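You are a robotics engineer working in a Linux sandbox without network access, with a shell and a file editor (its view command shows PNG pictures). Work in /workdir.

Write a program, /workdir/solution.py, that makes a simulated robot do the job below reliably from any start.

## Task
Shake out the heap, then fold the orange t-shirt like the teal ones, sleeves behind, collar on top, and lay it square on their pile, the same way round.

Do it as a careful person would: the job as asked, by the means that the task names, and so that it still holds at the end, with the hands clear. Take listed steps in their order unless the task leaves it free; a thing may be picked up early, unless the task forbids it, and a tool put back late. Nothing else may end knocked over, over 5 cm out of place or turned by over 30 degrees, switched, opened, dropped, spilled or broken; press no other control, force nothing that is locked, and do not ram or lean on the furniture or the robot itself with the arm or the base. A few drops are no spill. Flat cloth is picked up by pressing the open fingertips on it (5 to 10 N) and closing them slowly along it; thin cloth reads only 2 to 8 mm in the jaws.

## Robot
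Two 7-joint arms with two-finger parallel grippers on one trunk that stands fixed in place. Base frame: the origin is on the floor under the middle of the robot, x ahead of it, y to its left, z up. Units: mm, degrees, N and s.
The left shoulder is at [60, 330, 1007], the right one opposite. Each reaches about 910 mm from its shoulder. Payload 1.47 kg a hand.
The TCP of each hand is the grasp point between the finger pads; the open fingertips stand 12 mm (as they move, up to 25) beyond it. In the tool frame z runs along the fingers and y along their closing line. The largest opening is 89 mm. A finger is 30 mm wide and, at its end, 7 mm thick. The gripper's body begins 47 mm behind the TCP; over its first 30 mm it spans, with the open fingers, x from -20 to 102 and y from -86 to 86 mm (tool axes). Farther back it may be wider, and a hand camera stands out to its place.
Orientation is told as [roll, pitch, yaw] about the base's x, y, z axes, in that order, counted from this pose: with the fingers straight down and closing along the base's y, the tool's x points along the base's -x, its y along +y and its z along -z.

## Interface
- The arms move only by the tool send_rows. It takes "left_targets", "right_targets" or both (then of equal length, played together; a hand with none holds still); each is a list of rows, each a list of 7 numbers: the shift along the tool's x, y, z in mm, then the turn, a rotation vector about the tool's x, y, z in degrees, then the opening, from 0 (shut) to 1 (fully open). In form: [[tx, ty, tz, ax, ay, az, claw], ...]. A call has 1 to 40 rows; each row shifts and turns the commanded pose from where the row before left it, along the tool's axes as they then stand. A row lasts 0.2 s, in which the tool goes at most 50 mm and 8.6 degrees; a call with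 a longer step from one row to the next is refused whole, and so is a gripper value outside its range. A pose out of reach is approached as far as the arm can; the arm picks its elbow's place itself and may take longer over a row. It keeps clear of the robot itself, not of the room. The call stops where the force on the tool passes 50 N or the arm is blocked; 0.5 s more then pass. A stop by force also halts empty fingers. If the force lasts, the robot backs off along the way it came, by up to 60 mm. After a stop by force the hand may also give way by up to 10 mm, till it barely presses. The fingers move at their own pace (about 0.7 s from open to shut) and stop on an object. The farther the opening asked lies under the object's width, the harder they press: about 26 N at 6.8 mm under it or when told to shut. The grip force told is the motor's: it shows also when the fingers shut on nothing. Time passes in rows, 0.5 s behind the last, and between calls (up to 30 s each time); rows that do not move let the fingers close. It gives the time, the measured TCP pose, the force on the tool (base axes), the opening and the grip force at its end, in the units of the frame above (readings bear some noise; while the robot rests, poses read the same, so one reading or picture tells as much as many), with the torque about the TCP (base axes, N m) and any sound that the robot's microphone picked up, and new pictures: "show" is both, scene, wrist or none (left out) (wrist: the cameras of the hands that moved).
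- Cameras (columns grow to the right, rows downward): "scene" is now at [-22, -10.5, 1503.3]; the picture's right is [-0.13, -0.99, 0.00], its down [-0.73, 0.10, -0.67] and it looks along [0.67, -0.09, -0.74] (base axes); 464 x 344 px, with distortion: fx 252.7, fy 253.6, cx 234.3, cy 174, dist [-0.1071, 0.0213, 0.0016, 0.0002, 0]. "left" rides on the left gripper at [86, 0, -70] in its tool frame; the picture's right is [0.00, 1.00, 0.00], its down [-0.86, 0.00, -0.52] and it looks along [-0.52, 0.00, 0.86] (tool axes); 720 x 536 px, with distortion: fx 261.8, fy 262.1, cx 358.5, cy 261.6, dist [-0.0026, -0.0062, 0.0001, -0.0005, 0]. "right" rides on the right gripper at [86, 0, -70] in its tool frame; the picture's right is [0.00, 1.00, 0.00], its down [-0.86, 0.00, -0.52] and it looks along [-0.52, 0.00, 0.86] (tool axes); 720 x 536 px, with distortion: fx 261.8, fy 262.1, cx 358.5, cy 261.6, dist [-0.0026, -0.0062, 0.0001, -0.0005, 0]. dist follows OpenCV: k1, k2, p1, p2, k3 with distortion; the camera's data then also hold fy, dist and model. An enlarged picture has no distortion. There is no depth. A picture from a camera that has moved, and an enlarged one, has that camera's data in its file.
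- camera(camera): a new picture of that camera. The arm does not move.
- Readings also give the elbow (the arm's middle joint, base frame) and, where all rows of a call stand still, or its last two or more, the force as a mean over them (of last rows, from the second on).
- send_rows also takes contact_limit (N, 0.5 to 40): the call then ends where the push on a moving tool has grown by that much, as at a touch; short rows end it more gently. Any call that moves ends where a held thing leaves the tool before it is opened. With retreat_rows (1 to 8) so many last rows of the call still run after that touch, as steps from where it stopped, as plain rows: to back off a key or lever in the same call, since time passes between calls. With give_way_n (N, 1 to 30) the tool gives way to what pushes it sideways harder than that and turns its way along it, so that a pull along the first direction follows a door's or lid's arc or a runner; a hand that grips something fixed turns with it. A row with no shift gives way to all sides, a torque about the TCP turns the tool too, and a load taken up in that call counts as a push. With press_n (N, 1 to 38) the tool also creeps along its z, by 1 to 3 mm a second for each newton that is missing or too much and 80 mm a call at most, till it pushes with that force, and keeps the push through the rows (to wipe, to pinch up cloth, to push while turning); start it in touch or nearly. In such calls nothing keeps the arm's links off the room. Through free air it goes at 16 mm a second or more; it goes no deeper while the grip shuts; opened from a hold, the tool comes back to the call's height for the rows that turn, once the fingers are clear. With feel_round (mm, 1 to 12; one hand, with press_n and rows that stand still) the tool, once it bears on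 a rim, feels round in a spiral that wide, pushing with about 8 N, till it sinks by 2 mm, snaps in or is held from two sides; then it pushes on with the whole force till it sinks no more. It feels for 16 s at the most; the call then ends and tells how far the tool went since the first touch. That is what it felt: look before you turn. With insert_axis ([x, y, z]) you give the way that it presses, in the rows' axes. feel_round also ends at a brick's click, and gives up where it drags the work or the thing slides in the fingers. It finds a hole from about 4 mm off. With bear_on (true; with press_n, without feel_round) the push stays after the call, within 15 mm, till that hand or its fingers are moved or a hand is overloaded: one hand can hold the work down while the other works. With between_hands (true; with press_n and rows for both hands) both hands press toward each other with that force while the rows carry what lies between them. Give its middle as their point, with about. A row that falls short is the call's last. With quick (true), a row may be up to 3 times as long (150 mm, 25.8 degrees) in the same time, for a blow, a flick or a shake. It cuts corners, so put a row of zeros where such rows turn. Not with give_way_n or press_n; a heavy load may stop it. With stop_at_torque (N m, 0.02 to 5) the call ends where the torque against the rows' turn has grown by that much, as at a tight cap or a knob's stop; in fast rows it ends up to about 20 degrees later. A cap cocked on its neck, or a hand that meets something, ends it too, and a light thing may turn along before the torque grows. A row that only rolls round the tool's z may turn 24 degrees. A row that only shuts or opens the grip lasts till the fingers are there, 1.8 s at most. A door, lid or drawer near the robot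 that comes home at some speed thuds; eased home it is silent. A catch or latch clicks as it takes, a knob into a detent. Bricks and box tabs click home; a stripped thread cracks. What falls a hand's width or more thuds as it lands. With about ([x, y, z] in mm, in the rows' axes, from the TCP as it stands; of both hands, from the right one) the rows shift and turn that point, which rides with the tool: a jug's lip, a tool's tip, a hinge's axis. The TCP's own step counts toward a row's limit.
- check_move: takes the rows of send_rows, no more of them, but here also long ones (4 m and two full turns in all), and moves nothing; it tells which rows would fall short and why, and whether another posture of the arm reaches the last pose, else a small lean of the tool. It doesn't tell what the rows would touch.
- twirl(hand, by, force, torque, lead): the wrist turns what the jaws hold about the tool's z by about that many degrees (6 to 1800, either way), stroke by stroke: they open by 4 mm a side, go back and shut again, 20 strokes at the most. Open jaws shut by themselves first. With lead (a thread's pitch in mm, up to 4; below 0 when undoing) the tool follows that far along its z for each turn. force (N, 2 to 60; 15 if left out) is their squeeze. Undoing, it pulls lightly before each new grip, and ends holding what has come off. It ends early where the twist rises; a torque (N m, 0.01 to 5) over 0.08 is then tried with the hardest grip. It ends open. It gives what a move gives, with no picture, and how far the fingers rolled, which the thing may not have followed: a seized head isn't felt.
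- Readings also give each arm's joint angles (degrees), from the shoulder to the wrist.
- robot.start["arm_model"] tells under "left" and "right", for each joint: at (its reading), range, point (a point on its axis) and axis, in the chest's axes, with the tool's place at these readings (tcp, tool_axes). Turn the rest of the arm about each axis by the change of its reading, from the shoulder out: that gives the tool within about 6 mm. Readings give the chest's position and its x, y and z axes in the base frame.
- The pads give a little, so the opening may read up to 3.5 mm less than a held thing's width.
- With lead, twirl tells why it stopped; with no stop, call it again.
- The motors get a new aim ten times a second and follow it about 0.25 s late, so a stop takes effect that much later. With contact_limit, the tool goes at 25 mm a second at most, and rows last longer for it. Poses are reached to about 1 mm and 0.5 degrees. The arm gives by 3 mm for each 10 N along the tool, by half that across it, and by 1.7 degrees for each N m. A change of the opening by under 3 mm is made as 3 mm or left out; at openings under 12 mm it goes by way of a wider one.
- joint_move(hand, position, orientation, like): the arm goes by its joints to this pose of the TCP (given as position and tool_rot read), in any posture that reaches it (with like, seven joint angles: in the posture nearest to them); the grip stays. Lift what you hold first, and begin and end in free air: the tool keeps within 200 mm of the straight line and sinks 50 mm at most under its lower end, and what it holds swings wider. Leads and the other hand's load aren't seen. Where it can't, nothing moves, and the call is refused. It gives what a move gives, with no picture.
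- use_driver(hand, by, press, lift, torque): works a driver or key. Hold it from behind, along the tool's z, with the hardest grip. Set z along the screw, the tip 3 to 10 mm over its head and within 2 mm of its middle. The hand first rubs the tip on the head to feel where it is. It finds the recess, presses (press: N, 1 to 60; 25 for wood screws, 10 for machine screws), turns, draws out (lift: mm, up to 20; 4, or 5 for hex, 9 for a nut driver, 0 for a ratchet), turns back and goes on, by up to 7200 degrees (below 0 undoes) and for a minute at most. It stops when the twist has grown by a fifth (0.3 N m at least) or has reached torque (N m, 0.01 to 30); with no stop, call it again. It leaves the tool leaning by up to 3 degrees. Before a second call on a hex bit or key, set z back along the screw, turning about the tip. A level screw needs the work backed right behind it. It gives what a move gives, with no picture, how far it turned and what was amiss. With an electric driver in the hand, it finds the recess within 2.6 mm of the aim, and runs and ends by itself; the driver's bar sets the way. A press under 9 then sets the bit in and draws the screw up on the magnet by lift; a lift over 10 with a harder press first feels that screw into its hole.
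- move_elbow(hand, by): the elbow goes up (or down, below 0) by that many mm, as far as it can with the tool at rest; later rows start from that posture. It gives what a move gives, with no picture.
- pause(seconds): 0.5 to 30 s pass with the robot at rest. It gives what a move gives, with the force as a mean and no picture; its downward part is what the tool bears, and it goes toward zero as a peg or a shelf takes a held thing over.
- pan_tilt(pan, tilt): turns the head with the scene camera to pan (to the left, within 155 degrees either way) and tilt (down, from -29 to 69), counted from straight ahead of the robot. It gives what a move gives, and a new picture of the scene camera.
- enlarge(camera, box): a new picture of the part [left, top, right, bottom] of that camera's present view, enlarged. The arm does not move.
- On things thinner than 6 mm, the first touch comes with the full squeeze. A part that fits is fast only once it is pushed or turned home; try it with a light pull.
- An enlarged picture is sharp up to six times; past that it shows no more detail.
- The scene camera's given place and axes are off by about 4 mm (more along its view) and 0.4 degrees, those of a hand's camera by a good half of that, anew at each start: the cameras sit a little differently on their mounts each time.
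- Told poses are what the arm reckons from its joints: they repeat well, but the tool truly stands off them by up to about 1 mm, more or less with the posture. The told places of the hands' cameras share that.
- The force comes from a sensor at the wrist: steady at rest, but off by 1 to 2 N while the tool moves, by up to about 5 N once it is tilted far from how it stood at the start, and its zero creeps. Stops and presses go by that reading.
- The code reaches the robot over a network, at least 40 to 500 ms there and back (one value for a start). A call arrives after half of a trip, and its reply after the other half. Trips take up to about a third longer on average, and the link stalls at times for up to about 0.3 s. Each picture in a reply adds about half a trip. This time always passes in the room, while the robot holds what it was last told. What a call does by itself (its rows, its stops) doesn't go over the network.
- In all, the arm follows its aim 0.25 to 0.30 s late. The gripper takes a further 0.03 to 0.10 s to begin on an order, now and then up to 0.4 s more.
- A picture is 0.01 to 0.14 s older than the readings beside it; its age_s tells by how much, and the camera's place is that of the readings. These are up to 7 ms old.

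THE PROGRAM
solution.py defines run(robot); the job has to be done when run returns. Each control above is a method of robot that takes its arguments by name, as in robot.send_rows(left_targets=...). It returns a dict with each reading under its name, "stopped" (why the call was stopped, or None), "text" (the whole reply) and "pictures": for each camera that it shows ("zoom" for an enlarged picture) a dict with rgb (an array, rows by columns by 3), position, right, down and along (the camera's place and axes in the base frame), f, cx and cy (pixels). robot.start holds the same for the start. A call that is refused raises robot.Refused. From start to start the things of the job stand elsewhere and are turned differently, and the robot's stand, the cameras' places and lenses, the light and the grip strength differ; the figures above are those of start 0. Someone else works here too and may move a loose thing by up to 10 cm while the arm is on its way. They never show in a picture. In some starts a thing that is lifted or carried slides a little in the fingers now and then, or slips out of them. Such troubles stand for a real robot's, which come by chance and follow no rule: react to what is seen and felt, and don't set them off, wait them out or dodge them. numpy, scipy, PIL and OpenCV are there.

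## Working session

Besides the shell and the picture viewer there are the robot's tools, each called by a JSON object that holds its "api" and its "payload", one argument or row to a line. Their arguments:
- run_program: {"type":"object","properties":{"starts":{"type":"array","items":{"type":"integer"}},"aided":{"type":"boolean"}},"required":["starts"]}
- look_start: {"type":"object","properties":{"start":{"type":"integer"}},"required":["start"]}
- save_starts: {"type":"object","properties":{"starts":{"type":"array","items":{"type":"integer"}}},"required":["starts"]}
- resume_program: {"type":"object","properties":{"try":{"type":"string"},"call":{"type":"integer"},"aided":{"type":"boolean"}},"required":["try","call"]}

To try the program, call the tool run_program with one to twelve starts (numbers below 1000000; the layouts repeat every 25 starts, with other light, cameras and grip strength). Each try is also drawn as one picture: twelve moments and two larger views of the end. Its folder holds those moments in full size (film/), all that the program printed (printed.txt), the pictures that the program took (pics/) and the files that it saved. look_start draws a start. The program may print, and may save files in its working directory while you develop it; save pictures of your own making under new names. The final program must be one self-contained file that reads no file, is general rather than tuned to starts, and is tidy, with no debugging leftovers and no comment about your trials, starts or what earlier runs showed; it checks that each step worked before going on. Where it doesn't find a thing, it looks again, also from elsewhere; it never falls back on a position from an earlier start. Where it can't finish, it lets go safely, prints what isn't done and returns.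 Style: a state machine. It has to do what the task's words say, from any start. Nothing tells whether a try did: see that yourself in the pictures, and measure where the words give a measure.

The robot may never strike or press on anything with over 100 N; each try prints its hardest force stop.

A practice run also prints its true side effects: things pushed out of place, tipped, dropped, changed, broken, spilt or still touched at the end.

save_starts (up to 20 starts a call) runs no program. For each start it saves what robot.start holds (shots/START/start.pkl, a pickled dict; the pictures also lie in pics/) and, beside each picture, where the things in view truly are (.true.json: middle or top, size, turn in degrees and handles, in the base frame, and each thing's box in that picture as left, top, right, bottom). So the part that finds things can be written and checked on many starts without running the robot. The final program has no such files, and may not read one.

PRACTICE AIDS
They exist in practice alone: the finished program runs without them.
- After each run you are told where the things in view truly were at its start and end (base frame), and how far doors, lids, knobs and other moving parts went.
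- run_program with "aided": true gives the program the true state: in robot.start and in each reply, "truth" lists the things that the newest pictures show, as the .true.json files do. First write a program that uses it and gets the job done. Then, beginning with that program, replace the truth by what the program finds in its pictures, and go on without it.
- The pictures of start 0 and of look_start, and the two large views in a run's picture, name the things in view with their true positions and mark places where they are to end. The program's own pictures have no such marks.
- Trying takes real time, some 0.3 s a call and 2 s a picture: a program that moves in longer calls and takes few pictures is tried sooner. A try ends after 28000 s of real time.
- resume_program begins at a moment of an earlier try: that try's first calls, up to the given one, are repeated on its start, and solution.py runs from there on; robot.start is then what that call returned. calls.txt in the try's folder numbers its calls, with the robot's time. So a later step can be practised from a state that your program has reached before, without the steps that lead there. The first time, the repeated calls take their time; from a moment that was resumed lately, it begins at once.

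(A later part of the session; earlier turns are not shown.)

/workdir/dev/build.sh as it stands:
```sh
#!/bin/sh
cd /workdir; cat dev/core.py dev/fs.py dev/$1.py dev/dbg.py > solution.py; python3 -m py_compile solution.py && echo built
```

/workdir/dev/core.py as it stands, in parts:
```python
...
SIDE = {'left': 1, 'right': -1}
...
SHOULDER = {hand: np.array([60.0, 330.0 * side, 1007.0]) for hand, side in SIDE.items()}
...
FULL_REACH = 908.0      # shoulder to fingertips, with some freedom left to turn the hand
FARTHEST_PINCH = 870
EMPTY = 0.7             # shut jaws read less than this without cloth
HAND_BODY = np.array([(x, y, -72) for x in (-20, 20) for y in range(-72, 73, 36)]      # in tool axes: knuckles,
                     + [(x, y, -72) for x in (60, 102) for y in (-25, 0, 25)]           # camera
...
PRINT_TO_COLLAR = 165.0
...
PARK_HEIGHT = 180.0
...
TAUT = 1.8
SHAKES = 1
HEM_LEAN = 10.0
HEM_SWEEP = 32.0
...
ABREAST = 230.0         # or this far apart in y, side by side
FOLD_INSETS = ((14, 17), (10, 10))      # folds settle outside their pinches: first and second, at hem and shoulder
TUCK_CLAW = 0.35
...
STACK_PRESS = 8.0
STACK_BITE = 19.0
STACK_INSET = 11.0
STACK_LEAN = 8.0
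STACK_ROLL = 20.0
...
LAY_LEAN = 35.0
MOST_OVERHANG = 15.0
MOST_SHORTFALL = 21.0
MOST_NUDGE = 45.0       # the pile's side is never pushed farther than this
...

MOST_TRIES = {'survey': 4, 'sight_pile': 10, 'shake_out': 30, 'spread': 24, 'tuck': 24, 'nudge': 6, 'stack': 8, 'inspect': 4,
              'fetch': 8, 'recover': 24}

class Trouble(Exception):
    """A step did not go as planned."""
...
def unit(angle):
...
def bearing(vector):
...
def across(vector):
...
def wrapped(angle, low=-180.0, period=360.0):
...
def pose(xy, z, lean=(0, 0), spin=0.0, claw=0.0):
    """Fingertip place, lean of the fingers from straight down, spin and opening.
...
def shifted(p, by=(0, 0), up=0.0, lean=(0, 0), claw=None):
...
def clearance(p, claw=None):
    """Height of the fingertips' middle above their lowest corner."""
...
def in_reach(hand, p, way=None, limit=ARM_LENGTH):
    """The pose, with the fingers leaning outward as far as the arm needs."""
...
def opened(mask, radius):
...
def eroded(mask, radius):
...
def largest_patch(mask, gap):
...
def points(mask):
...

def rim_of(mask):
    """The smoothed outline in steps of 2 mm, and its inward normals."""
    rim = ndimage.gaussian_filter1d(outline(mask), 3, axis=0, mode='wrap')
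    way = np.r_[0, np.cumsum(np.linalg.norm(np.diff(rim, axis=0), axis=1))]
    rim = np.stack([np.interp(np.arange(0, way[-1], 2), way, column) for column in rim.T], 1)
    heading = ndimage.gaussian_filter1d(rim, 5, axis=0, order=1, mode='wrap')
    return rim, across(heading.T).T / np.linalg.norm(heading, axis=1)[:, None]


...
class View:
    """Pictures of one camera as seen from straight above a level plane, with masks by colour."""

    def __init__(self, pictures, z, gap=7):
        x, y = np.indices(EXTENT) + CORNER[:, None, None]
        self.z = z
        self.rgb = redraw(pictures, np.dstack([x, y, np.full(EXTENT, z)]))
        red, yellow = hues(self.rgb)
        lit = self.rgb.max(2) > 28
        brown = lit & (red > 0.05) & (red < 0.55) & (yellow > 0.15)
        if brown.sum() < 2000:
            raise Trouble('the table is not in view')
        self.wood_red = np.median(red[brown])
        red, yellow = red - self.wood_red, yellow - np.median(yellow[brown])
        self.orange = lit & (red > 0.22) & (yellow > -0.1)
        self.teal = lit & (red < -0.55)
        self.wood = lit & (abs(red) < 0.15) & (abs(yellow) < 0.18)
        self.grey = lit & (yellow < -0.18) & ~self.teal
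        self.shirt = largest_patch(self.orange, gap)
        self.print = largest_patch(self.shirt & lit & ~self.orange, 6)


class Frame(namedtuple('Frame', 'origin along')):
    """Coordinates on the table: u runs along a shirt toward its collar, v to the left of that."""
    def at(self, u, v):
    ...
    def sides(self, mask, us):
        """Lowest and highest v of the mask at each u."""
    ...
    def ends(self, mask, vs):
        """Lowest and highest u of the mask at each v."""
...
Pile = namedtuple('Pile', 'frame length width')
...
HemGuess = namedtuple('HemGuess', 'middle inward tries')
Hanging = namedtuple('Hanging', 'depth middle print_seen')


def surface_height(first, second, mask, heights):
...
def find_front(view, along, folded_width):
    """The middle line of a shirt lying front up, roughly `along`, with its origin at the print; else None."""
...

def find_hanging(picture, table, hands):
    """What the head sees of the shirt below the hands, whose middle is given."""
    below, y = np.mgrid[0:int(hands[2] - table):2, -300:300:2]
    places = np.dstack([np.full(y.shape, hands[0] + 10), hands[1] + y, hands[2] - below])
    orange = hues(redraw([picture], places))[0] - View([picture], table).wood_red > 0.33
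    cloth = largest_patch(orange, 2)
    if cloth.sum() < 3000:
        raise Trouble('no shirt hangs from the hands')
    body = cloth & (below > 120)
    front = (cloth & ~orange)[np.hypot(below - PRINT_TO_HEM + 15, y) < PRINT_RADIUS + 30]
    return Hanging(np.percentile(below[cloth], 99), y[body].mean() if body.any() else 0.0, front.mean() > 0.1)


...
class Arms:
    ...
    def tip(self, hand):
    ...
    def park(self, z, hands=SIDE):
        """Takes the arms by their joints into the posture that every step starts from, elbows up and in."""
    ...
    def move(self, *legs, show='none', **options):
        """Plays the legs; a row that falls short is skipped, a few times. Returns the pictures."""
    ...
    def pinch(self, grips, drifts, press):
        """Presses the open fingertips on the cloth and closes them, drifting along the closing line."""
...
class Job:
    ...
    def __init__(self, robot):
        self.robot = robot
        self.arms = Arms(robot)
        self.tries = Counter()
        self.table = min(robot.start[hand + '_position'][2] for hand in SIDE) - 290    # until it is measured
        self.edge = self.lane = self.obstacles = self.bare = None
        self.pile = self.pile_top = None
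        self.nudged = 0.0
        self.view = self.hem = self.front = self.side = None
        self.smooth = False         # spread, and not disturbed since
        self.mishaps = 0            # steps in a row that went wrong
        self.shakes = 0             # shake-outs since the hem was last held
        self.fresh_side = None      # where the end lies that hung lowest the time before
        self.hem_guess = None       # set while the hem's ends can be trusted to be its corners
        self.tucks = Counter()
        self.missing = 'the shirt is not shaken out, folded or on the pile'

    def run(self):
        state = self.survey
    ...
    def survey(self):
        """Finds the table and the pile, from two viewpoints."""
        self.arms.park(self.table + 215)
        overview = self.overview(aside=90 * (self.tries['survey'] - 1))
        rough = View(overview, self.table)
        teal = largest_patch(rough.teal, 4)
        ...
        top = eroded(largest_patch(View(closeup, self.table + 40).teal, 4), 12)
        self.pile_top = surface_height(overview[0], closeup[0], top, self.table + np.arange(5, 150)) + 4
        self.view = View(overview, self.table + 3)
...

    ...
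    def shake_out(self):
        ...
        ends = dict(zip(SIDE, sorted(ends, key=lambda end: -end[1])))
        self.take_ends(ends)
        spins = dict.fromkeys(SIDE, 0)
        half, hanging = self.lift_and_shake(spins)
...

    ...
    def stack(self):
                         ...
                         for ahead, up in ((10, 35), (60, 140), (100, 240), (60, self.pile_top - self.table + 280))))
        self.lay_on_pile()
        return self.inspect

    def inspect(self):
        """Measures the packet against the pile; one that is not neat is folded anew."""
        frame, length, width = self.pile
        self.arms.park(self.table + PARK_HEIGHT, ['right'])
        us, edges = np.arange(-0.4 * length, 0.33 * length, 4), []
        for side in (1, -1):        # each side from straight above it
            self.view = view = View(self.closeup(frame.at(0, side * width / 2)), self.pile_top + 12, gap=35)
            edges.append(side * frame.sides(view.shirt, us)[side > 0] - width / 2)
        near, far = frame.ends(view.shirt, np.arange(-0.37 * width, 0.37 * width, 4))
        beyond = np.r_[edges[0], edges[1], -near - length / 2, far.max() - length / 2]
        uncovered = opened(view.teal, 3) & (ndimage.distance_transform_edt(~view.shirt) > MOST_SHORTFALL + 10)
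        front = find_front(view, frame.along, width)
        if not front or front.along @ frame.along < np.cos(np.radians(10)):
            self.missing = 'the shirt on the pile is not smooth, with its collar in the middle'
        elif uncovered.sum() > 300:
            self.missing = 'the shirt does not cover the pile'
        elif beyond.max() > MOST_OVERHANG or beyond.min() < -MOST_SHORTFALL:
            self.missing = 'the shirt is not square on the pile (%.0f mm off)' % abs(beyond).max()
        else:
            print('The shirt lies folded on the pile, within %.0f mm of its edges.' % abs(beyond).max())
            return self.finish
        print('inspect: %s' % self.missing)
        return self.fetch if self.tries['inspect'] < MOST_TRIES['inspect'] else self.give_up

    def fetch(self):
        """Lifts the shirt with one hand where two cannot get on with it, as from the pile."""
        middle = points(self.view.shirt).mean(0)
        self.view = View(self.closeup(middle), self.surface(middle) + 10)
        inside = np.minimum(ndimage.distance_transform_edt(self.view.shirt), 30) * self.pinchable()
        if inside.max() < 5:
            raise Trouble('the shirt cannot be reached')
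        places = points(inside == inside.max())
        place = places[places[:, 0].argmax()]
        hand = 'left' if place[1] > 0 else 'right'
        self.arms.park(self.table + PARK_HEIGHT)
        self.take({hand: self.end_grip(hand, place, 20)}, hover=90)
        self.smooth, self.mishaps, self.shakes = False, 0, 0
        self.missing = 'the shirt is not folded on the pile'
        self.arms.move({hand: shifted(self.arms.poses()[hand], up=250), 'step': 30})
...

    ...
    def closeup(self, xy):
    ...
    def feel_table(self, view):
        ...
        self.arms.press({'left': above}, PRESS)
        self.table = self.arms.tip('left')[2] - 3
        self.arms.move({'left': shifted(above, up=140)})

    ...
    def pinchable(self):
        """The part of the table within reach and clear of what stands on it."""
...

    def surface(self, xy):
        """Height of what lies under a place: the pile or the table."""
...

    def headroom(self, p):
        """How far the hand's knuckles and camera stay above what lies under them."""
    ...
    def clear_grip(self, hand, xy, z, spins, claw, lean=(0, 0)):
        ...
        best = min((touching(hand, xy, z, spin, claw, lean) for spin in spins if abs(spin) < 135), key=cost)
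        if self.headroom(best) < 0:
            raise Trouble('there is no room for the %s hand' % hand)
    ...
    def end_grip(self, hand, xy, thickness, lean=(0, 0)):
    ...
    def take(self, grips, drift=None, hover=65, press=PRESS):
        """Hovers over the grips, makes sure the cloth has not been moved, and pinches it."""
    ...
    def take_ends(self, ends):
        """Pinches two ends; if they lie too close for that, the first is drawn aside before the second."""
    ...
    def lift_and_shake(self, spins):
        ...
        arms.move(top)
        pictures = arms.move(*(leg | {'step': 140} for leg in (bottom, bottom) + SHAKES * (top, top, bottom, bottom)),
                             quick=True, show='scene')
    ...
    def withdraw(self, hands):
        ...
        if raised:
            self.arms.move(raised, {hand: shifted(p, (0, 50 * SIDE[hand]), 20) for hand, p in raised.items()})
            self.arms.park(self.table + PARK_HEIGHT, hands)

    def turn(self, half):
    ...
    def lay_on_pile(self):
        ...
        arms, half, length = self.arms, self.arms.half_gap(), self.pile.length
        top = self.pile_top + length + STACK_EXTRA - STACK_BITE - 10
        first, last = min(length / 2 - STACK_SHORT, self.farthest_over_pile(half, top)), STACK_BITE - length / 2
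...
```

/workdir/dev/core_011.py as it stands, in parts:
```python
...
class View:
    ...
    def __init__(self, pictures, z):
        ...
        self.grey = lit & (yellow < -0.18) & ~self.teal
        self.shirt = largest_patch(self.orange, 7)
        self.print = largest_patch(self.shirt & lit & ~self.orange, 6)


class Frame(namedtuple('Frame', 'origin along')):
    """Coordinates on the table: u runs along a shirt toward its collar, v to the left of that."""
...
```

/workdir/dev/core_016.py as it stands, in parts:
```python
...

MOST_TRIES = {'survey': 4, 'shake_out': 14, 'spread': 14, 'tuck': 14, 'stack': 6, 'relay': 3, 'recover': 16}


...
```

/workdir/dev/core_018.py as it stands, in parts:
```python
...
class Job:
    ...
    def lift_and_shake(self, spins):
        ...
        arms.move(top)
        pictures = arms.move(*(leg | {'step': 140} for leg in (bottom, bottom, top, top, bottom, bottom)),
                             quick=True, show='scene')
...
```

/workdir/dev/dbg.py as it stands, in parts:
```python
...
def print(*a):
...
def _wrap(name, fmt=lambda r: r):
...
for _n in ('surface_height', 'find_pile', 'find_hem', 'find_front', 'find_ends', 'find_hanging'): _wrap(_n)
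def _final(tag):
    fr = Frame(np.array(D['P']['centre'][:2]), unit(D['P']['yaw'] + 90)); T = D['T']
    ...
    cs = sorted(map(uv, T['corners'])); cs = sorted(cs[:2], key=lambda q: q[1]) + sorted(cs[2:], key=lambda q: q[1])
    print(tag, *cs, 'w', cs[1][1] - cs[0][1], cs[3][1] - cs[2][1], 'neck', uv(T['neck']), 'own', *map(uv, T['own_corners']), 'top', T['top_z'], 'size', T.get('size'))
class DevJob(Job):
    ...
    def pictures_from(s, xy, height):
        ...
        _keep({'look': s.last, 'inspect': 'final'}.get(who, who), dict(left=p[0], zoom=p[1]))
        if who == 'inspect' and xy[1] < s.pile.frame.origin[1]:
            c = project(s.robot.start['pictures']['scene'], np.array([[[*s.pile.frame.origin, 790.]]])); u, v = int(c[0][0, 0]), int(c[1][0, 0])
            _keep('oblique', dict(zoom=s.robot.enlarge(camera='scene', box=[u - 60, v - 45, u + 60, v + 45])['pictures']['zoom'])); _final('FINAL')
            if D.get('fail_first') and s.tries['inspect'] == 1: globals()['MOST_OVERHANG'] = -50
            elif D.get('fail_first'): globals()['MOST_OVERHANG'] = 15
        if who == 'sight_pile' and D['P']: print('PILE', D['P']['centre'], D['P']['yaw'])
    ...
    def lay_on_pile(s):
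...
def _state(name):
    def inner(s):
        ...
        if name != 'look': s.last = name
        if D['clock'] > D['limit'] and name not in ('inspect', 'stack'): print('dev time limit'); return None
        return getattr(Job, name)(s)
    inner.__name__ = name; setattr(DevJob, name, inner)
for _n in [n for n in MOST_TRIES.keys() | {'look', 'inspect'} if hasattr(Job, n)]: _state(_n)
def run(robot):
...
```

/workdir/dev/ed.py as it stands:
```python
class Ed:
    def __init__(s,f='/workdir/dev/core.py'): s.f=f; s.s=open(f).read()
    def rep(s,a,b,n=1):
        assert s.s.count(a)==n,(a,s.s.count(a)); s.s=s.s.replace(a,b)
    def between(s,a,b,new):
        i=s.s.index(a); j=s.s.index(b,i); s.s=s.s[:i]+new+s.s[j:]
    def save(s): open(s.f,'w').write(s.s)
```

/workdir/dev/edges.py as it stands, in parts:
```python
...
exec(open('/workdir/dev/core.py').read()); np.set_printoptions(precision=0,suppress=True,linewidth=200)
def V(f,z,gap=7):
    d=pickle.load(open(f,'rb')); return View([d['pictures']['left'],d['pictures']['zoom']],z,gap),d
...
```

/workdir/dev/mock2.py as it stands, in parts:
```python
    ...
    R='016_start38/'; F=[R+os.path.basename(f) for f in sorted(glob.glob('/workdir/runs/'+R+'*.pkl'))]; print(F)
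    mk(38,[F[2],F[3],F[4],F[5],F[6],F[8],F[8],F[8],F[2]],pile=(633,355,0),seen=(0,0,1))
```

```bash
cd /workdir/dev; python3 - <<'E'
from ed import Ed
e=Ed()
e.rep("FARTHEST_PINCH = 870\n","FARTHEST_PINCH = 870\nPINCH_REACH = 840.0     # from the shoulder; beyond it the hand leans too flat\n")
e.rep("SHAKES = 1\n","")
e.rep("(bottom, bottom) + SHAKES * (top, top, bottom, bottom)","(bottom, bottom, top, top, bottom, bottom)")
e.rep("((14, 17), (10, 10))","((11, 21), (10, 12))")
e.rep("STACK_BITE = 19.0\nSTACK_INSET = 11.0\nSTACK_LEAN = 8.0","STACK_BITE = 22.0\nSTACK_INSET = 26.0\nSTACK_LEAN = 11.0")
e.rep("STACK_EXTRA - STACK_BITE - 10","STACK_EXTRA - STACK_BITE - 8")
e.rep("MOST_OVERHANG = 15.0\n","PAT_GIVE = 8.0          # cloth yields this much before it slides\nFLUSH = 9.0             # an edge that stands out farther is patted in\nMOST_PATS = 4\nMOST_OVERHANG = 17.0\n")
e.rep("'stack': 8, 'inspect': 4,\n              'fetch': 8,","'stack': 6,\n              'inspect': 40, 'fetch': 12,")
e.rep("self.table = self.arms.tip('left')[2] - 3","self.table = self.arms.tip('left')[2]")
e.rep("self.table + np.arange(5, 150)) + 4","self.table + np.arange(5, 150)) + 6")
e.rep("Hanging = namedtuple('Hanging', 'depth middle print_seen')\n","Hanging = namedtuple('Hanging', 'depth middle print_seen')\nEdge = namedtuple('Edge', 'out places beyond')      # its outward way, places on the pile's rim, and the shirt's overhang there\n")
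e.rep("        self.tucks = Counter()\n","        self.tucks = Counter()\n        self.pats = 0\n        self.push = None            # the next pat: place on the shirt's edge, outward way and travel\n")
e.rep("""        self.lay_on_pile()
        return self.inspect
""","""        self.lay_on_pile()
        self.pats = 0
        return self.inspect
""")
e.between("    def inspect(self):","    def fetch(self):",'''    def inspect(self):
        """Measures the packet against the pile. One that pats cannot make neat is folded anew."""
        frame, length, width = self.pile
        self.arms.park(self.table + PARK_HEIGHT, ['right'])
        views = [View(self.closeup(frame.at(0, side * width / 2)), self.pile_top + 12, gap=35) for side in (-1, 1)]
        self.view = view = views[1]
        edges = find_edges(views, self.pile)
        beyond = np.concatenate([edge.beyond for edge in edges])
        uncovered = opened(view.teal, 3) & (ndimage.distance_transform_edt(~view.shirt) > MOST_SHORTFALL + 10)
        front = find_front(view, frame.along, width)
        self.push = choose_pat(edges)
        if front and self.push and self.pats < MOST_PATS and abs(beyond).max() < 45:
            return self.pat
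        if not front or abs((front.at(PRINT_TO_COLLAR, 0) - frame.origin) @ across(frame.along)) > MOST_SHORTFALL:
            self.missing = 'the shirt on the pile is not smooth, with its collar in the middle'
        elif uncovered.sum() > 300:
            self.missing = 'the shirt does not cover the pile'
        elif beyond.max() > MOST_OVERHANG or beyond.min() < -MOST_SHORTFALL:
            self.missing = 'the shirt is not square on the pile (%.0f mm off)' % abs(beyond).max()
        else:
            print('The shirt lies folded on the pile, within %.0f mm of its edges.' % abs(beyond).max())
            return self.finish
        print('inspect: %s' % self.missing)
        return self.fetch if self.tries['stack'] < MOST_TRIES['stack'] else self.give_up

    def pat(self):
        """Pushes an edge that stands out back over the pile, with the sides of the open fingers."""
        place, out, travel = self.push
        self.pats += 1
        beside = in_reach('left', pose(place + 32 * out, self.pile_top, spin=wrapped(bearing(out), -60, 180), claw=0.5))
        beside[2] += clearance(beside) - 5
        self.arms.move({'left': shifted(beside, up=110)}, {'left': shifted(beside, up=45)})
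        self.arms.move({'left': beside, 'step': 5}, {'left': shifted(beside, -(17 + travel) * out), 'step': 5},
                       contact_limit=8)
        self.arms.move({'left': beside, 'step': 15}, {'left': shifted(beside, up=110)})
        return self.inspect

''')
e.rep("def find_hanging(picture",'''def find_edges(views, pile):
    """The packet's right, left, near and far edge, from views above its right and its left side."""
    frame, length, width = pile
    us, vs = np.arange(-0.4 * length, 0.33 * length, 4), np.arange(-0.37 * width, 0.37 * width, 4)
    edges = [Edge(side * across(frame.along), frame.at(us, side * width / 2),
                  side * frame.sides(view.shirt, us)[side > 0] - width / 2) for side, view in zip((-1, 1), views)]
    near, far = np.mean([frame.ends(view.shirt, vs) for view in views], 0)
    return edges + [Edge(-frame.along, frame.at(-length / 2, vs), -near - length / 2),
                    Edge(frame.along, frame.at(length / 2, vs), np.full(len(vs), far.max() - length / 2))]


def choose_pat(edges):
    """Place, outward way and travel of the push that best evens out opposite edges; None if they are even."""
    pats = []
    for edge, opposite in zip(edges, (edges[1], edges[0], edges[3], edges[2])):
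        beyond, other = (ndimage.uniform_filter1d(e.beyond, 11) for e in (edge, opposite))
        excess = (beyond - other) / 2
        worth = np.where((beyond > FLUSH) | (other < -FLUSH - 5), excess + 0.3 * beyond, 0)
        best = np.flatnonzero(worth > worth.max() - 0.5).mean().astype(int)
        best = np.clip(best, 6, len(worth) - 7)
        pats.append((worth.max(), edge.places[best] + beyond[best] * edge.out, edge.out, max(excess[best], 0) + PAT_GIVE))
    worth, *pat = max(pats, key=lambda pat: pat[0])
    return pat if worth > 7 else None


def find_hanging(picture''')
e.rep("""        self.take_ends(ends)
""","""        self.take_ends({hand: self.within_reach(hand, end) for hand, end in ends.items()})
""")
e.rep("""    def surface(self, xy):""",'''    def within_reach(self, hand, xy):
        """The place on the shirt nearest to xy that this hand can pinch."""
        cloth = np.r_[[xy], points(eroded(self.view.shirt, 10) & self.pinchable())]
        cloth = cloth[np.linalg.norm(cloth - SHOULDER[hand][:2], axis=1) < PINCH_REACH]
        if not len(cloth):
            raise Trouble('the %s hand cannot reach the shirt' % hand)
        return cloth[np.linalg.norm(cloth - xy, axis=1).argmin()]

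    def surface(self, xy):''')
e.rep("if self.headroom(best) < 0:","if self.headroom(best) < 0 or np.hypot(*best[3:5]) > 52:")
e.rep("self.take({hand: self.end_grip(hand, place, 20)}, hover=90)","self.take({hand: self.end_grip(hand, self.within_reach(hand, place), 20)}, hover=90)")
e.rep("""            self.arms.move(raised, {hand: shifted(p, (0, 50 * SIDE[hand]), 20) for hand, p in raised.items()})
            self.arms.park(self.table + PARK_HEIGHT, hands)
""","""            height = self.table + PARK_HEIGHT + 80
            self.arms.move(raised, {hand: pose((min(p[0], 720), p[1] + 70 * SIDE[hand]), max(p[2], height), spin=p[5], claw=0.4)
                                    for hand, p in raised.items()})
            self.arms.park(height, hands)
""")
e.save()
d=Ed('/workdir/dev/dbg.py')
d.rep("if who == 'inspect' and xy[1] < s.pile.frame.origin[1]:","if who == 'inspect' and xy[1] > s.pile.frame.origin[1]:")
d.rep("""if D.get('fail_first') and s.tries['inspect'] == 1: globals()['MOST_OVERHANG'] = -50
            elif D.get('fail_first'): globals()['MOST_OVERHANG'] = 15""","""if D.get('fail_first'): globals().update(MOST_OVERHANG=-50 if s.tries['stack'] == 1 else 17)""")
d.rep("""MOST_TRIES.keys() | {'look', 'inspect'}""","""MOST_TRIES.keys() | {'look', 'inspect', 'pat'}""")
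d.rep("name not in ('inspect', 'stack')","name not in ('inspect', 'stack', 'pat')")
d.rep("def _final(tag):","_wrap('choose_pat'); _wrap('find_edges', lambda r: [np.int_(e.beyond[np.linspace(0, len(e.beyond) - 1, 5).astype(int)]).tolist() for e in r])\ndef _final(tag):")
d.rep("""'size', T.get('size'))""","""'pile', D['P']['centre'][:2], D['P']['yaw'])""")
d.save()
E
python3 - <<'E'
import sys; sys.path.insert(0,'/workdir/dev')
from edges import *
for s in [26, 27, 25, 28, 29, 30, 31, 34, 32, 36, 38, 33]:
    fs=sorted(glob.glob(f'/workdir/runs/019_start{s}/*_final.pkl'))
    (vl,d),(vr,_)=V(fs[0],793,35),V(fs[1],793,35); P=d['P']; a=unit(P['yaw']+90); pile=Pile(Frame(np.array(P['centre'][:2])-2.5*a,a),224,184)
    ed=find_edges([vr,vl],pile); p=choose_pat(ed); fr=find_front(vl,a,184)
    print(s,[np.int_(e.beyond[np.linspace(0, len(e.beyond) - 1, 5).astype(int)]).tolist() for e in ed],p and (np.int_([(p[0]-pile.frame.origin)@a,(p[0]-pile.frame.origin)@across(a)]),int(bearing(p[1])),int(p[2])), fr and int((fr.at(165,0)-pile.frame.origin)@across(a)))
E
```

```text
26 [[-3, 3, 8, 17, 22], [-5, -5, -4, 1, 8], [8, 9, 3, 4, 3], [10, 10, 10, 10, 10]] (array([  46, -110]), -86, 15) -3
27 [[-4, 2, 9, 17, 15], [-6, 3, 4, 10, 13], [-6, -7, -8, -5, -4], [10, 10, 10, 10, 10]] (array([122,  -8]), 6, 17) 11
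25 [[-5, 4, 7, 12, 13], [-7, 3, 3, 6, 9], [1, 0, 3, 4, 1], [7, 7, 7, 7, 7]] None -3
28 [[-11, -6, -4, -2, -1], [0, 0, 3, 10, 13], [3, 4, -1, 3, 0], [4, 4, 4, 4, 4]] (array([ 46, 102]), 91, 13) 2
29 [[-7, -2, -3, -5, -10], [-9, 1, 13, 20, 13], [9, 14, 0, 13, 20], [-9, -9, -9, -9, -9]] (array([ 46, 112]), 88, 22) 26
30 [[-3, 3, 7, 8, 11], [-7, -6, -1, -10, -14], [5, 8, 6, 7, 3], [1, 1, 1, 1, 1]] (array([  46, -101]), -88, 18) -20
31 [[-1, -2, -1, 0, -5], [-7, 0, 4, 12, 16], [-9, -6, -22, -7, -2], [12, 12, 12, 12, 12]] (array([123,   0]), -6, 24) 16
34 [[-9, -7, -2, 4, 11], [-7, -3, 3, 12, 17], [-7, -7, -21, -18, -6], [7, 7, 7, 7, 7]] (array([118,   7]), -2, 22) 7
32 [[-1, 7, 8, 4, -3], [5, 10, 16, 26, 32], [0, 1, -2, -1, 1], [11, 11, 11, 11, 11]] (array([ 46, 120]), 89, 22) 24
36 [[-3, -3, 1, 3, 0], [-3, 1, 4, 12, 13], [2, 2, -12, 3, 1], [-4, -4, -4, -4, -4]] (array([ 46, 105]), 86, 13) -1
38 [[-6, -5, -6, -8, -11], [-3, 10, 16, 26, 25], [1, 3, -6, 5, 6], [6, 6, 6, 6, 6]] (array([ 46, 119]), 86, 26) 7
33 [[-3, 3, 7, 11, 16], [-8, -1, -2, -1, -1], [5, 8, 6, 6, 5], [-1, -1, -1, -1, -1]] (array([  46, -105]), -97, 14) 0
```

```bash
cd /workdir/dev; python3 - <<'E'
from ed import Ed
e=Ed()
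e.rep("def __init__(self, pictures, z, gap=7):","def __init__(self, pictures, z, packet=False):")
e.rep("""        self.shirt = largest_patch(self.orange, gap)
""","""        self.shirt = largest_patch(self.orange, 7)
        if packet and self.shirt.any():     # the print may reach over its fold
            hull = cv2.convexHull(cv2.findNonZero(np.uint8(self.shirt)))
            self.shirt = cv2.fillConvexPoly(np.uint8(self.shirt), hull, 1) > 0
""")
e.rep("self.pile_top + 12, gap=35)","self.pile_top + 12, packet=True)")
e.rep("far.max() - length / 2))]","np.percentile(far, 70) - 4 - length / 2))]")
e.rep("""        self.print = largest_patch(self.shirt & lit & ~self.orange, 6)""","""        self.print = largest_patch(self.shirt & lit & ~self.orange & ~self.teal, 6)""")
e.save()
E
sed -i 's/def V(f,z,gap=7)/def V(f,z,gap=False)/' edges.py
python3 - <<'E'
import sys; sys.path.insert(0,'/workdir/dev')
from edges import *
for s in [26, 27, 25, 28, 29, 30, 31, 34, 32, 36, 38, 33]:
    fs=sorted(glob.glob(f'/workdir/runs/019_start{s}/*_final.pkl'))
    (vl,d),(vr,_)=V(fs[0],793,35),V(fs[1],793,35); P=d['P']; a=unit(P['yaw']+90); pile=Pile(Frame(np.array(P['centre'][:2])-2.5*a,a),224,184)
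    ed=find_edges([vr,vl],pile); p=choose_pat(ed); fr=find_front(vl,a,184)
    print(s,[np.int_(e.beyond[np.linspace(0, len(e.beyond) - 1, 5).astype(int)]).tolist() for e in ed],p and (np.int_([(p[0]-pile.frame.origin)@a,(p[0]-pile.frame.origin)@across(a)]),int(bearing(p[1])),int(p[2])), fr and (int((fr.at(165,0)-pile.frame.origin)@across(a)), int(vl.print.sum())))
E
```

```text
26 [[-1, 6, 11, 17, 22], [-5, -2, 1, 4, 8], [8, 9, 7, 6, 3], [4, 4, 4, 4, 4]] (array([  46, -111]), -86, 14) (-2, 10340)
27 [[-3, 5, 11, 17, 15], [-5, 3, 7, 11, 14], [-6, -5, -4, -3, -4], [6, 6, 6, 6, 6]] (array([  26, -107]), -84, 10) (9, 9464)
25 [[-4, 4, 8, 12, 13], [-5, 4, 7, 9, 10], [1, 2, 4, 5, 2], [3, 3, 3, 3, 3]] None (-18, 9831)
28 [[-10, -6, -3, -1, 0], [1, 4, 7, 11, 13], [4, 4, 5, 4, 1], [-1, -1, -1, -1, -1]] (array([ 46, 103]), 91, 13) (-3, 9473)
29 [[-5, -1, -3, -5, -9], [-5, 4, 13, 20, 14], [10, 14, 17, 18, 20], [-16, -16, -16, -16, -16]] (array([-131,   43]), 178, 25) (3, 9896)
30 [[-2, 4, 8, 10, 11], [-7, -3, -1, -3, -10], [6, 9, 9, 8, 4], [-3, -3, -3, -3, -3]] (array([  46, -102]), -88, 16) (-4, 10156)
31 [[0, 0, 1, 0, -4], [-6, 1, 7, 12, 16], [-8, -4, -3, -2, -1], [5, 5, 5, 5, 5]] (array([ 46, 105]), 84, 15) (1, 9904)
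34 [[-9, -3, 2, 7, 12], [-6, 0, 7, 13, 18], [-7, -6, -5, -5, -6], [3, 3, 3, 3, 3]] (array([ 46, 107]), 88, 11) (6, 9869)
32 [[1, 8, 10, 11, 6], [6, 13, 20, 27, 32], [0, 1, 1, 1, 1], [6, 6, 6, 6, 6]] (array([ 46, 121]), 89, 18) (13, 10881)
36 [[-1, 0, 2, 3, 0], [-3, 3, 7, 12, 13], [2, 3, 3, 3, 2], [-9, -9, -9, -9, -9]] (array([ 46, 105]), 86, 13) (-11, 9417)
38 [[-6, -4, -6, -8, -11], [-1, 10, 18, 26, 25], [1, 3, 5, 5, 7], [0, 0, 0, 0, 0]] (array([ 46, 119]), 86, 26) (-7, 9856)
33 [[-2, 4, 8, 12, 16], [-6, -1, 0, 0, -1], [5, 8, 7, 6, 5], [-4, -4, -4, -4, -4]] (array([  46, -105]), -97, 14) (1, 9519)
```

```bash
cd /workdir/dev; python3 - <<'E'
from ed import Ed
e=Ed()
e.rep("def __init__(self, pictures, z, packet=False):","def __init__(self, pictures, z, gap=7):")
e.rep("""        self.shirt = largest_patch(self.orange, 7)
        if packet and self.shirt.any():     # the print may reach over its fold
            hull = cv2.convexHull(cv2.findNonZero(np.uint8(self.shirt)))
            self.shirt = cv2.fillConvexPoly(np.uint8(self.shirt), hull, 1) > 0
""","""        self.shirt = largest_patch(self.orange, gap)
""")
e.rep("self.pile_top + 12, packet=True)","self.pile_top + 12, gap=35)")
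e.rep("""def rim_of(mask):""",'''def hull_of(mask):
    return cv2.fillConvexPoly(np.uint8(mask), cv2.convexHull(cv2.findNonZero(np.uint8(mask))), 1) > 0


def rim_of(mask):''')
e.rep("near, far = np.mean([frame.ends(view.shirt, vs) for view in views], 0)","near, far = np.mean([frame.ends(hull_of(view.shirt), vs) for view in views], 0)     # the print notches the fold")
e.rep("""        self.view = view = views[1]
""","""        self.view = view = views[1]
        if not all(view.shirt.any() for view in views):
            raise Trouble('the shirt is not on the pile')
""")
e.save()
E
sed -i 's/def V(f,z,gap=False)/def V(f,z,gap=7)/' edges.py
cat > v20.py <<'E'
LIMIT = 330; TRUST = False
VARS = {'all': {}}
E
cat mock.py | head -60; sed -i 's/seen=(0,0,1)/seen=(0,1)/' mock2.py; python3 mock2.py 2>&1 | tail -50 | cut -c1-200
```

```text
"""Dry run: integrates rows, checks limits and reach; pictures are canned."""
import pickle, sys, os, glob, numpy as np
from scipy.spatial.transform import Rotation as Rot
R0=np.diag([-1.,1,-1]); SH={'left':np.array([60.,330,1007]),'right':np.array([60.,-330,1007])}
class Mock:
    class Refused(Exception): pass
    def __init__(s,start,looks):
        s.start=pickle.load(open(f'/workdir/shots/{start}/start.pkl','rb')); s.looks=looks; s.k=-1; s.t=0; s.calls=0
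        import json; s.truth=json.load(open(f'/workdir/shots/{start}/pics/000_scene.true.json'))['things']+[dict(name='teal',centre=[640,355,771],yaw=-85)]
        s.start['truth']=s.truth
        s.p={h:np.array(s.start[h+'_position']) for h in SH}; s.R={h:R0.copy() for h in SH}; s.c={h:1 for h in SH}; s.F=0
    def reply(s,pics={},stopped=None):
        d=dict(s.start); d.update(clock=s.t,text='',pictures=pics,truth=s.truth,stopped=stopped); s.calls+=1
        for h in SH:
            d[h+'_position']=list(s.p[h]); d[h+'_tool_rot']=list(Rot.from_matrix(s.R[h]@R0).as_euler('xyz',degrees=True)); d[h+'_opening']=max(5,89*s.c[h]); d[h+'_ft_force']=[0,0,s.F]
        return d
    def send_rows(s,left_targets=None,right_targets=None,quick=False,show='none',contact_limit=None,press_n=None,**k):
        T={h:r for h,r in (('left',left_targets),('right',right_targets)) if r}
        n=len(next(iter(T.values()))); assert 1<=n<=40 and all(len(r)==n for r in T.values())
        st=None
        if contact_limit: n=min(n,6); st='the force on the tool changed by as much as was asked'
        for i in range(n):
            for h,r in T.items():
                w=np.array(r[i]); m=3 if quick else 1; assert np.isfinite(w).all()
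                assert np.linalg.norm(w[:3])<=50*m and np.linalg.norm(w[3:6])<=8.6*m and 0<=w[6]<=1,w
                s.p[h]=s.p[h]+s.R[h]@w[:3]; s.R[h]=s.R[h]@Rot.from_rotvec(w[3:6],degrees=True).as_matrix(); s.c[h]=w[6]
                z=s.R[h][:,2]; a=s.p[h]-247*z-SH[h]; sp=np.hypot(a@z,np.sqrt(a@a-(a@z)**2)-76)
                if sp>640: print('REACH call',s.calls,h,s.p[h].round(),round(sp))
                for c in [(102,86,-47),(102,-86,-47),(102,0,-47)]:
                    if (s.p[h]+s.R[h]@(np.array(c)*[1,.6,1]))[2]<745 and s.p[h][0]>440: print('BODY low',s.calls,h,s.p[h].round())
            if np.linalg.norm(s.p['left']-s.p['right'])<60: print('CLOSE',s.calls,s.p)
        s.t+=.2*n+.7; s.F=7 if press_n else 0
        return s.reply(s.start['pictures'],st)
    def joint_move(s,hand,position,orientation,like=None):
        s.p[hand]=np.array(position,float); s.R[hand]=Rot.from_euler('xyz',orientation,degrees=True).as_matrix()@R0; s.t+=4; return s.reply()
    def camera(s,camera):
        if camera!='left': return s.reply(s.start['pictures'])
        s.k=min(s.k+1,len(s.looks)-1); d=pickle.load(open(s.looks[s.k],'rb')); p=d['pictures']; s.cur=p
        return s.reply({camera:p.get('left',p['zoom'])})
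    def enlarge(s,camera,box): return s.reply({'zoom':s.cur['zoom'] if camera=='left' else s.start['pictures']['scene']})
    def pan_tilt(s,pan,tilt): return s.reply(s.start['pictures'])
    def pause(s,seconds): s.t+=seconds; return s.reply()
if __name__=='__main__':
    looks=[os.path.abspath(x) for x in sys.argv[2:]]; src=open('/workdir/solution.py').read()
    os.makedirs('/tmp/mock',exist_ok=True); os.chdir('/tmp/mock')
    for st in sys.argv[1].split(','):
        g={'__name__':'solution'}; exec(compile(src,'/workdir/solution.py','exec'),g); m=Mock(int(st),looks); g['run'](m); print(st,'ok t',round(m.t),'calls',m.calls)
== tuck
  t 136 calls 57
== nudge
== sight_pile
  t 147 calls 62
  t 149 calls 64
  t 159 calls 68
== stack
== inspect
  t 192 calls 79
  t 193 calls 81
== inspect
  t 208 calls 87
  t 210 calls 89
inspect: the shirt on the pile is not smooth, with its collar in the middle
== fetch
out of pictures
['016_start38/01_survey.pkl', '016_start38/02_survey.pkl', '016_start38/03_shake_out.pkl', '016_start38/04_spread.pkl', '016_start38/05_spread.pkl', '016_start38/06_tuck.pkl', '016_start38/07_tuck.pkl
== shake_out
   grip left [588.5  35.5 740.    0.    0.    0.    0.4] 45
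   grip right [ 687.7 -176.7  740.     0.     0.     0.     0.4] 45
  t 58 calls 29
== spread
   grip left [730.1 146.4 740.    0.    0.   92.7   0.3] 45
   grip right [ 742.4 -122.4  744.4   -0.8   17.    92.7    0.3] 43
  t 92 calls 43
== spread
   grip left [498.5 -39.8 749.3  37.    0.    1.1   0.3] 36
   grip right [781.8 -35.3 744.6  18.    0.3   1.1   0.3] 43
  t 127 calls 57
== tuck
  t 152 calls 67
== tuck
  t 178 calls 77
== tuck
  t 204 calls 87
Traceback (most recent call last):
  File "/workdir/dev/mock2.py", line 31, in <module>
    mk(38,[F[2],F[3],F[4],F[5],F[6],F[8],F[8],F[8],F[2]],pile=(633,355,0),seen=(0,1))
    ~~^^^^^^^^^^^^^^^^^^^^^^^^^^^^^^^^^^^^^^^^^^^^^^^^^^^^^^^^^^^^^^^^^^^^^^^^^^^^^^^
  File "/workdir/dev/mock2.py", line 25, in mk
    try: J(m).run(); print('end',round(m.t))
         ~~~~~~~~^^
  File "<string>", line 668, in run
  File "<string>", line 713, in look
  File "<string>", line 926, in overview
  File "/workdir/dev/mock2.py", line 18, in pictures_from
    p=pickle.load(open('/workdir/runs/'+next(it),'rb'))['pictures']; print('  t',round(m.t),'calls',m.calls); return [p['left'],p['zoom']]
                                                                                                                      ~^^^^^^^^
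KeyError: 'left'
```

```bash
cd /workdir/dev; cp core.py core_020.py; ./build.sh v20
```

```text
built
```

{"api": "run_program", "payload": {
  "starts": [62,63,64,65,66,67,68,69,70,71,72,73],
  "aided": true
}}

```text
start 62: the program ran to its end; ended at 294 s after 110 calls; force stops 0; side effects: none; picture: runs/020_start62/film.png
truly, at the start (base frame, mm): orange t-shirt middle [641.0, -41.0, 772.0], its own corners (two of the hem, then the upper outer ends) [[562.0, -45.0, 741.0], [634.0, -36.0, 741.0], [690.0, -139.0, 741.0], [586.0, 36.0, 741.0]], the middle of its top edge [725.0, -63.0, 745.0], 21% lying open; folded teal t-shirt middle [642.0, 355.0, 771.0], turned -87.0 degrees; folded teal t-shirt middle [653.0, 349.0, 750.0], turned -90.0 degrees
truly, at the end (base frame, mm): orange t-shirt middle [624.0, 344.0, 799.0], its own corners (two of the hem, then the upper outer ends) [[685.0, 388.0, 790.0], [666.0, 326.0, 788.0], [668.0, 333.0, 782.0], [671.0, 354.0, 798.0]], the middle of its top edge [745.0, 342.0, 783.0], 29% lying open; folded teal t-shirt middle [639.0, 344.0, 771.0], turned -92.0 degrees; folded teal t-shirt middle [651.0, 341.0, 750.0], turned -92.0 degrees; washing basket middle [870.0, -319.0, 780.0], turned 173.0 degrees

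start 63: the program ran to its end; ended at 276 s after 116 calls; force stops 0; side effects: none; picture: runs/020_start63/film.png
truly, at the start (base frame, mm): orange t-shirt middle [635.0, -59.0, 772.0], its own corners (two of the hem, then the upper outer ends) [[714.0, -54.0, 741.0], [642.0, -63.0, 741.0], [586.0, 39.0, 741.0], [690.0, -136.0, 741.0]], the middle of its top edge [551.0, -37.0, 745.0], 20% lying open; folded teal t-shirt middle [655.0, 352.0, 771.0], turned -86.0 degrees; folded teal t-shirt middle [669.0, 348.0, 750.0], turned -89.0 degrees
truly, at the end (base frame, mm): orange t-shirt middle [641.0, 331.0, 799.0], its own corners (two of the hem, then the upper outer ends) [[740.0, 370.0, 788.0], [697.0, 310.0, 791.0], [691.0, 321.0, 789.0], [673.0, 336.0, 799.0]], the middle of its top edge [747.0, 325.0, 783.0], 28% lying open; folded teal t-shirt middle [649.0, 331.0, 771.0], turned -94.0 degrees; folded teal t-shirt middle [661.0, 326.0, 750.0], turned -94.0 degrees; washing basket middle [878.0, -358.0, 780.0], turned 176.0 degrees

start 64: the program ran to its end; ended at 273 s after 128 calls; force stops 0; side effects: none; picture: runs/020_start64/film.png
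truly, at the start (base frame, mm): orange t-shirt middle [641.0, -41.0, 772.0], its own corners (two of the hem, then the upper outer ends) [[562.0, -45.0, 741.0], [634.0, -36.0, 741.0], [690.0, -139.0, 741.0], [586.0, 36.0, 741.0]], the middle of its top edge [725.0, -63.0, 745.0], 21% lying open; folded teal t-shirt middle [668.0, 350.0, 771.0], turned -75.0 degrees; folded teal t-shirt middle [681.0, 352.0, 750.0], turned -78.0 degrees
truly, at the end (base frame, mm): orange t-shirt middle [651.0, 317.0, 799.0], its own corners (two of the hem, then the upper outer ends) [[715.0, 342.0, 791.0], [691.0, 299.0, 788.0], [704.0, 310.0, 783.0], [682.0, 328.0, 796.0]], the middle of its top edge [767.0, 314.0, 783.0], 28% lying open; folded teal t-shirt middle [670.0, 322.0, 771.0], turned -86.0 degrees; folded teal t-shirt middle [682.0, 321.0, 750.0], turned -87.0 degrees; washing basket middle [855.0, -368.0, 780.0], turned 177.0 degrees

start 65: the program ran to its end; ended at 226 s after 100 calls; force stops 0; side effects: none; picture: runs/020_start65/film.png
truly, at the start (base frame, mm): orange t-shirt middle [641.0, -41.0, 772.0], its own corners (two of the hem, then the upper outer ends) [[562.0, -45.0, 741.0], [634.0, -36.0, 741.0], [690.0, -139.0, 741.0], [586.0, 36.0, 741.0]], the middle of its top edge [725.0, -63.0, 745.0], 21% lying open
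truly, at the end (base frame, mm): orange t-shirt middle [627.0, 346.0, 799.0], its own corners (two of the hem, then the upper outer ends) [[696.0, 373.0, 787.0], [669.0, 330.0, 783.0], [669.0, 350.0, 789.0], [673.0, 339.0, 804.0]], the middle of its top edge [741.0, 342.0, 783.0], 27% lying open; folded teal t-shirt middle [639.0, 345.0, 771.0], turned -92.0 degrees; folded teal t-shirt middle [651.0, 342.0, 750.0], turned -92.0 degrees; washing basket middle [921.0, -363.0, 780.0], turned -179.0 degrees

start 66: the program ran to its end; ended at 271 s after 115 calls; force stops 0; side effects: none; picture: runs/020_start66/film.png
truly, at the start (base frame, mm): orange t-shirt middle [635.0, -59.0, 772.0], its own corners (two of the hem, then the upper outer ends) [[714.0, -54.0, 741.0], [642.0, -63.0, 741.0], [586.0, 39.0, 741.0], [690.0, -136.0, 741.0]], the middle of its top edge [551.0, -37.0, 745.0], 20% lying open; folded teal t-shirt middle [642.0, 356.0, 771.0], turned -87.0 degrees; folded teal t-shirt middle [653.0, 349.0, 750.0], turned -90.0 degrees; washing basket middle [832.0, -339.0, 780.0], turned -179.0 degrees
truly, at the end (base frame, mm): orange t-shirt middle [627.0, 344.0, 800.0], its own corners (two of the hem, then the upper outer ends) [[715.0, 380.0, 783.0], [665.0, 306.0, 784.0], [662.0, 329.0, 800.0], [675.0, 350.0, 784.0]], the middle of its top edge [749.0, 337.0, 783.0], 28% lying open; folded teal t-shirt middle [637.0, 341.0, 771.0], turned -94.0 degrees; washing basket middle [832.0, -339.0, 780.0], turned -179.0 degrees; folded teal t-shirt middle [649.0, 336.0, 750.0], turned -94.0 degrees

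start 67: the program ran to its end; ended at 355 s after 131 calls; force stops 0; side effects: none; picture: runs/020_start67/film.png
truly, at the start (base frame, mm): orange t-shirt middle [635.0, -59.0, 772.0], its own corners (two of the hem, then the upper outer ends) [[714.0, -54.0, 741.0], [642.0, -63.0, 741.0], [586.0, 39.0, 741.0], [690.0, -136.0, 741.0]], the middle of its top edge [551.0, -37.0, 745.0], 20% lying open
truly, at the end (base frame, mm): orange t-shirt middle [666.0, -2.0, 745.0], its own corners (two of the hem, then the upper outer ends) [[448.0, 164.0, 752.0], [436.0, -145.0, 743.0], [716.0, -192.0, 743.0], [781.0, 206.0, 752.0]], the middle of its top edge [860.0, -11.0, 742.0], 90% lying open; folded teal t-shirt middle [642.0, 356.0, 771.0], turned -87.0 degrees; folded teal t-shirt middle [653.0, 349.0, 750.0], turned -90.0 degrees

start 68: the program ran to its end; ended at 321 s after 135 calls; force stops 0; side effects: none; picture: runs/020_start68/film.png
truly, at the start (base frame, mm): orange t-shirt middle [635.0, -59.0, 772.0], its own corners (two of the hem, then the upper outer ends) [[714.0, -54.0, 741.0], [642.0, -63.0, 741.0], [586.0, 39.0, 741.0], [690.0, -136.0, 741.0]], the middle of its top edge [551.0, -37.0, 745.0], 20% lying open; folded teal t-shirt middle [642.0, 356.0, 771.0], turned -87.0 degrees; folded teal t-shirt middle [653.0, 349.0, 750.0], turned -90.0 degrees
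truly, at the end (base frame, mm): orange t-shirt middle [628.0, 345.0, 800.0], its own corners (two of the hem, then the upper outer ends) [[732.0, 415.0, 783.0], [714.0, 305.0, 788.0], [674.0, 330.0, 807.0], [663.0, 367.0, 807.0]], the middle of its top edge [718.0, 325.0, 783.0], 26% lying open; folded teal t-shirt middle [638.0, 342.0, 771.0], turned -94.0 degrees; folded teal t-shirt middle [650.0, 338.0, 750.0], turned -93.0 degrees; washing basket middle [888.0, -316.0, 780.0], turned 174.0 degrees

start 69: the program ran to its end; ended at 368 s after 154 calls; force stops 0; side effects: none; picture: runs/020_start69/film.png
truly, at the start (base frame, mm): orange t-shirt middle [635.0, -109.0, 772.0], its own corners (two of the hem, then the upper outer ends) [[714.0, -105.0, 741.0], [642.0, -114.0, 741.0], [586.0, -11.0, 741.0], [690.0, -186.0, 741.0]], the middle of its top edge [551.0, -87.0, 745.0], 20% lying open; folded teal t-shirt middle [634.0, 303.0, 771.0], turned -86.0 degrees; folded teal t-shirt middle [648.0, 298.0, 750.0], turned -89.0 degrees
truly, at the end (base frame, mm): orange t-shirt middle [625.0, 306.0, 796.0], its own corners (two of the hem, then the upper outer ends) [[694.0, 426.0, 742.0], [668.0, 301.0, 789.0], [675.0, 296.0, 801.0], [657.0, 314.0, 793.0]], the middle of its top edge [744.0, 307.0, 783.0], 31% lying open; folded teal t-shirt middle [634.0, 303.0, 771.0], turned -86.0 degrees; folded teal t-shirt middle [648.0, 298.0, 750.0], turned -89.0 degrees; washing basket middle [882.0, -393.0, 780.0], turned -179.0 degrees

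start 70: the program ran to its end; ended at 248 s after 110 calls; force stops 0; side effects: none; picture: runs/020_start70/film.png
truly, at the start (base frame, mm): orange t-shirt middle [641.0, -41.0, 772.0], its own corners (two of the hem, then the upper outer ends) [[562.0, -45.0, 741.0], [634.0, -36.0, 741.0], [690.0, -139.0, 741.0], [586.0, 36.0, 741.0]], the middle of its top edge [725.0, -63.0, 745.0], 21% lying open
truly, at the end (base frame, mm): orange t-shirt middle [625.0, 347.0, 799.0], its own corners (two of the hem, then the upper outer ends) [[699.0, 395.0, 784.0], [662.0, 275.0, 800.0], [665.0, 318.0, 784.0], [673.0, 353.0, 792.0]], the middle of its top edge [748.0, 343.0, 783.0], 29% lying open; folded teal t-shirt middle [639.0, 342.0, 771.0], turned -93.0 degrees; folded teal t-shirt middle [650.0, 338.0, 750.0], turned -93.0 degrees; washing basket middle [913.0, -343.0, 780.0], turned -177.0 degrees

start 71: the program ran to its end; ended at 282 s after 124 calls; force stops 0; side effects: none; picture: runs/020_start71/film.png
truly, at the start (base frame, mm): orange t-shirt middle [635.0, -59.0, 772.0], its own corners (two of the hem, then the upper outer ends) [[714.0, -54.0, 741.0], [642.0, -63.0, 741.0], [586.0, 39.0, 741.0], [690.0, -136.0, 741.0]], the middle of its top edge [551.0, -37.0, 745.0], 20% lying open; folded teal t-shirt middle [642.0, 356.0, 771.0], turned -87.0 degrees; folded teal t-shirt middle [653.0, 349.0, 750.0], turned -90.0 degrees
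truly, at the end (base frame, mm): orange t-shirt middle [623.0, 343.0, 798.0], its own corners (two of the hem, then the upper outer ends) [[717.0, 376.0, 786.0], [672.0, 304.0, 784.0], [646.0, 342.0, 799.0], [676.0, 348.0, 796.0]], the middle of its top edge [742.0, 328.0, 783.0], 28% lying open; folded teal t-shirt middle [636.0, 338.0, 771.0], turned -95.0 degrees; washing basket middle [819.0, -356.0, 780.0], turned 178.0 degrees; folded teal t-shirt middle [649.0, 336.0, 750.0], turned -94.0 degrees

start 72: the program ran to its end; ended at 270 s after 118 calls; force stops 0; side effects: none; picture: runs/020_start72/film.png
truly, at the start (base frame, mm): orange t-shirt middle [641.0, -41.0, 772.0], its own corners (two of the hem, then the upper outer ends) [[562.0, -45.0, 741.0], [634.0, -36.0, 741.0], [690.0, -139.0, 741.0], [586.0, 36.0, 741.0]], the middle of its top edge [725.0, -63.0, 745.0], 21% lying open; folded teal t-shirt middle [666.0, 352.0, 771.0], turned -80.0 degrees; folded teal t-shirt middle [679.0, 353.0, 750.0], turned -82.0 degrees
truly, at the end (base frame, mm): orange t-shirt middle [648.0, 319.0, 800.0], its own corners (two of the hem, then the upper outer ends) [[715.0, 344.0, 790.0], [692.0, 306.0, 784.0], [697.0, 304.0, 784.0], [680.0, 348.0, 808.0]], the middle of its top edge [753.0, 304.0, 783.0], 26% lying open; folded teal t-shirt middle [668.0, 329.0, 771.0], turned -87.0 degrees; washing basket middle [838.0, -329.0, 780.0], turned 180.0 degrees; folded teal t-shirt middle [678.0, 323.0, 750.0], turned -90.0 degrees

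start 73: the program ran to its end; ended at 280 s after 110 calls; force stops 0; side effects: none; picture: runs/020_start73/film.png
truly, at the start (base frame, mm): orange t-shirt middle [641.0, -41.0, 772.0], its own corners (two of the hem, then the upper outer ends) [[562.0, -45.0, 741.0], [634.0, -36.0, 741.0], [690.0, -139.0, 741.0], [586.0, 36.0, 741.0]], the middle of its top edge [725.0, -63.0, 745.0], 21% lying open
truly, at the end (base frame, mm): orange t-shirt middle [637.0, 345.0, 799.0], its own corners (two of the hem, then the upper outer ends) [[717.0, 410.0, 789.0], [709.0, 297.0, 788.0], [679.0, 334.0, 792.0], [665.0, 369.0, 795.0]], the middle of its top edge [751.0, 342.0, 783.0], 29% lying open; folded teal t-shirt middle [646.0, 344.0, 771.0], turned -96.0 degrees; folded teal t-shirt middle [657.0, 338.0, 750.0], turned -96.0 degrees; washing basket middle [873.0, -325.0, 780.0], turned -163.0 degrees
```

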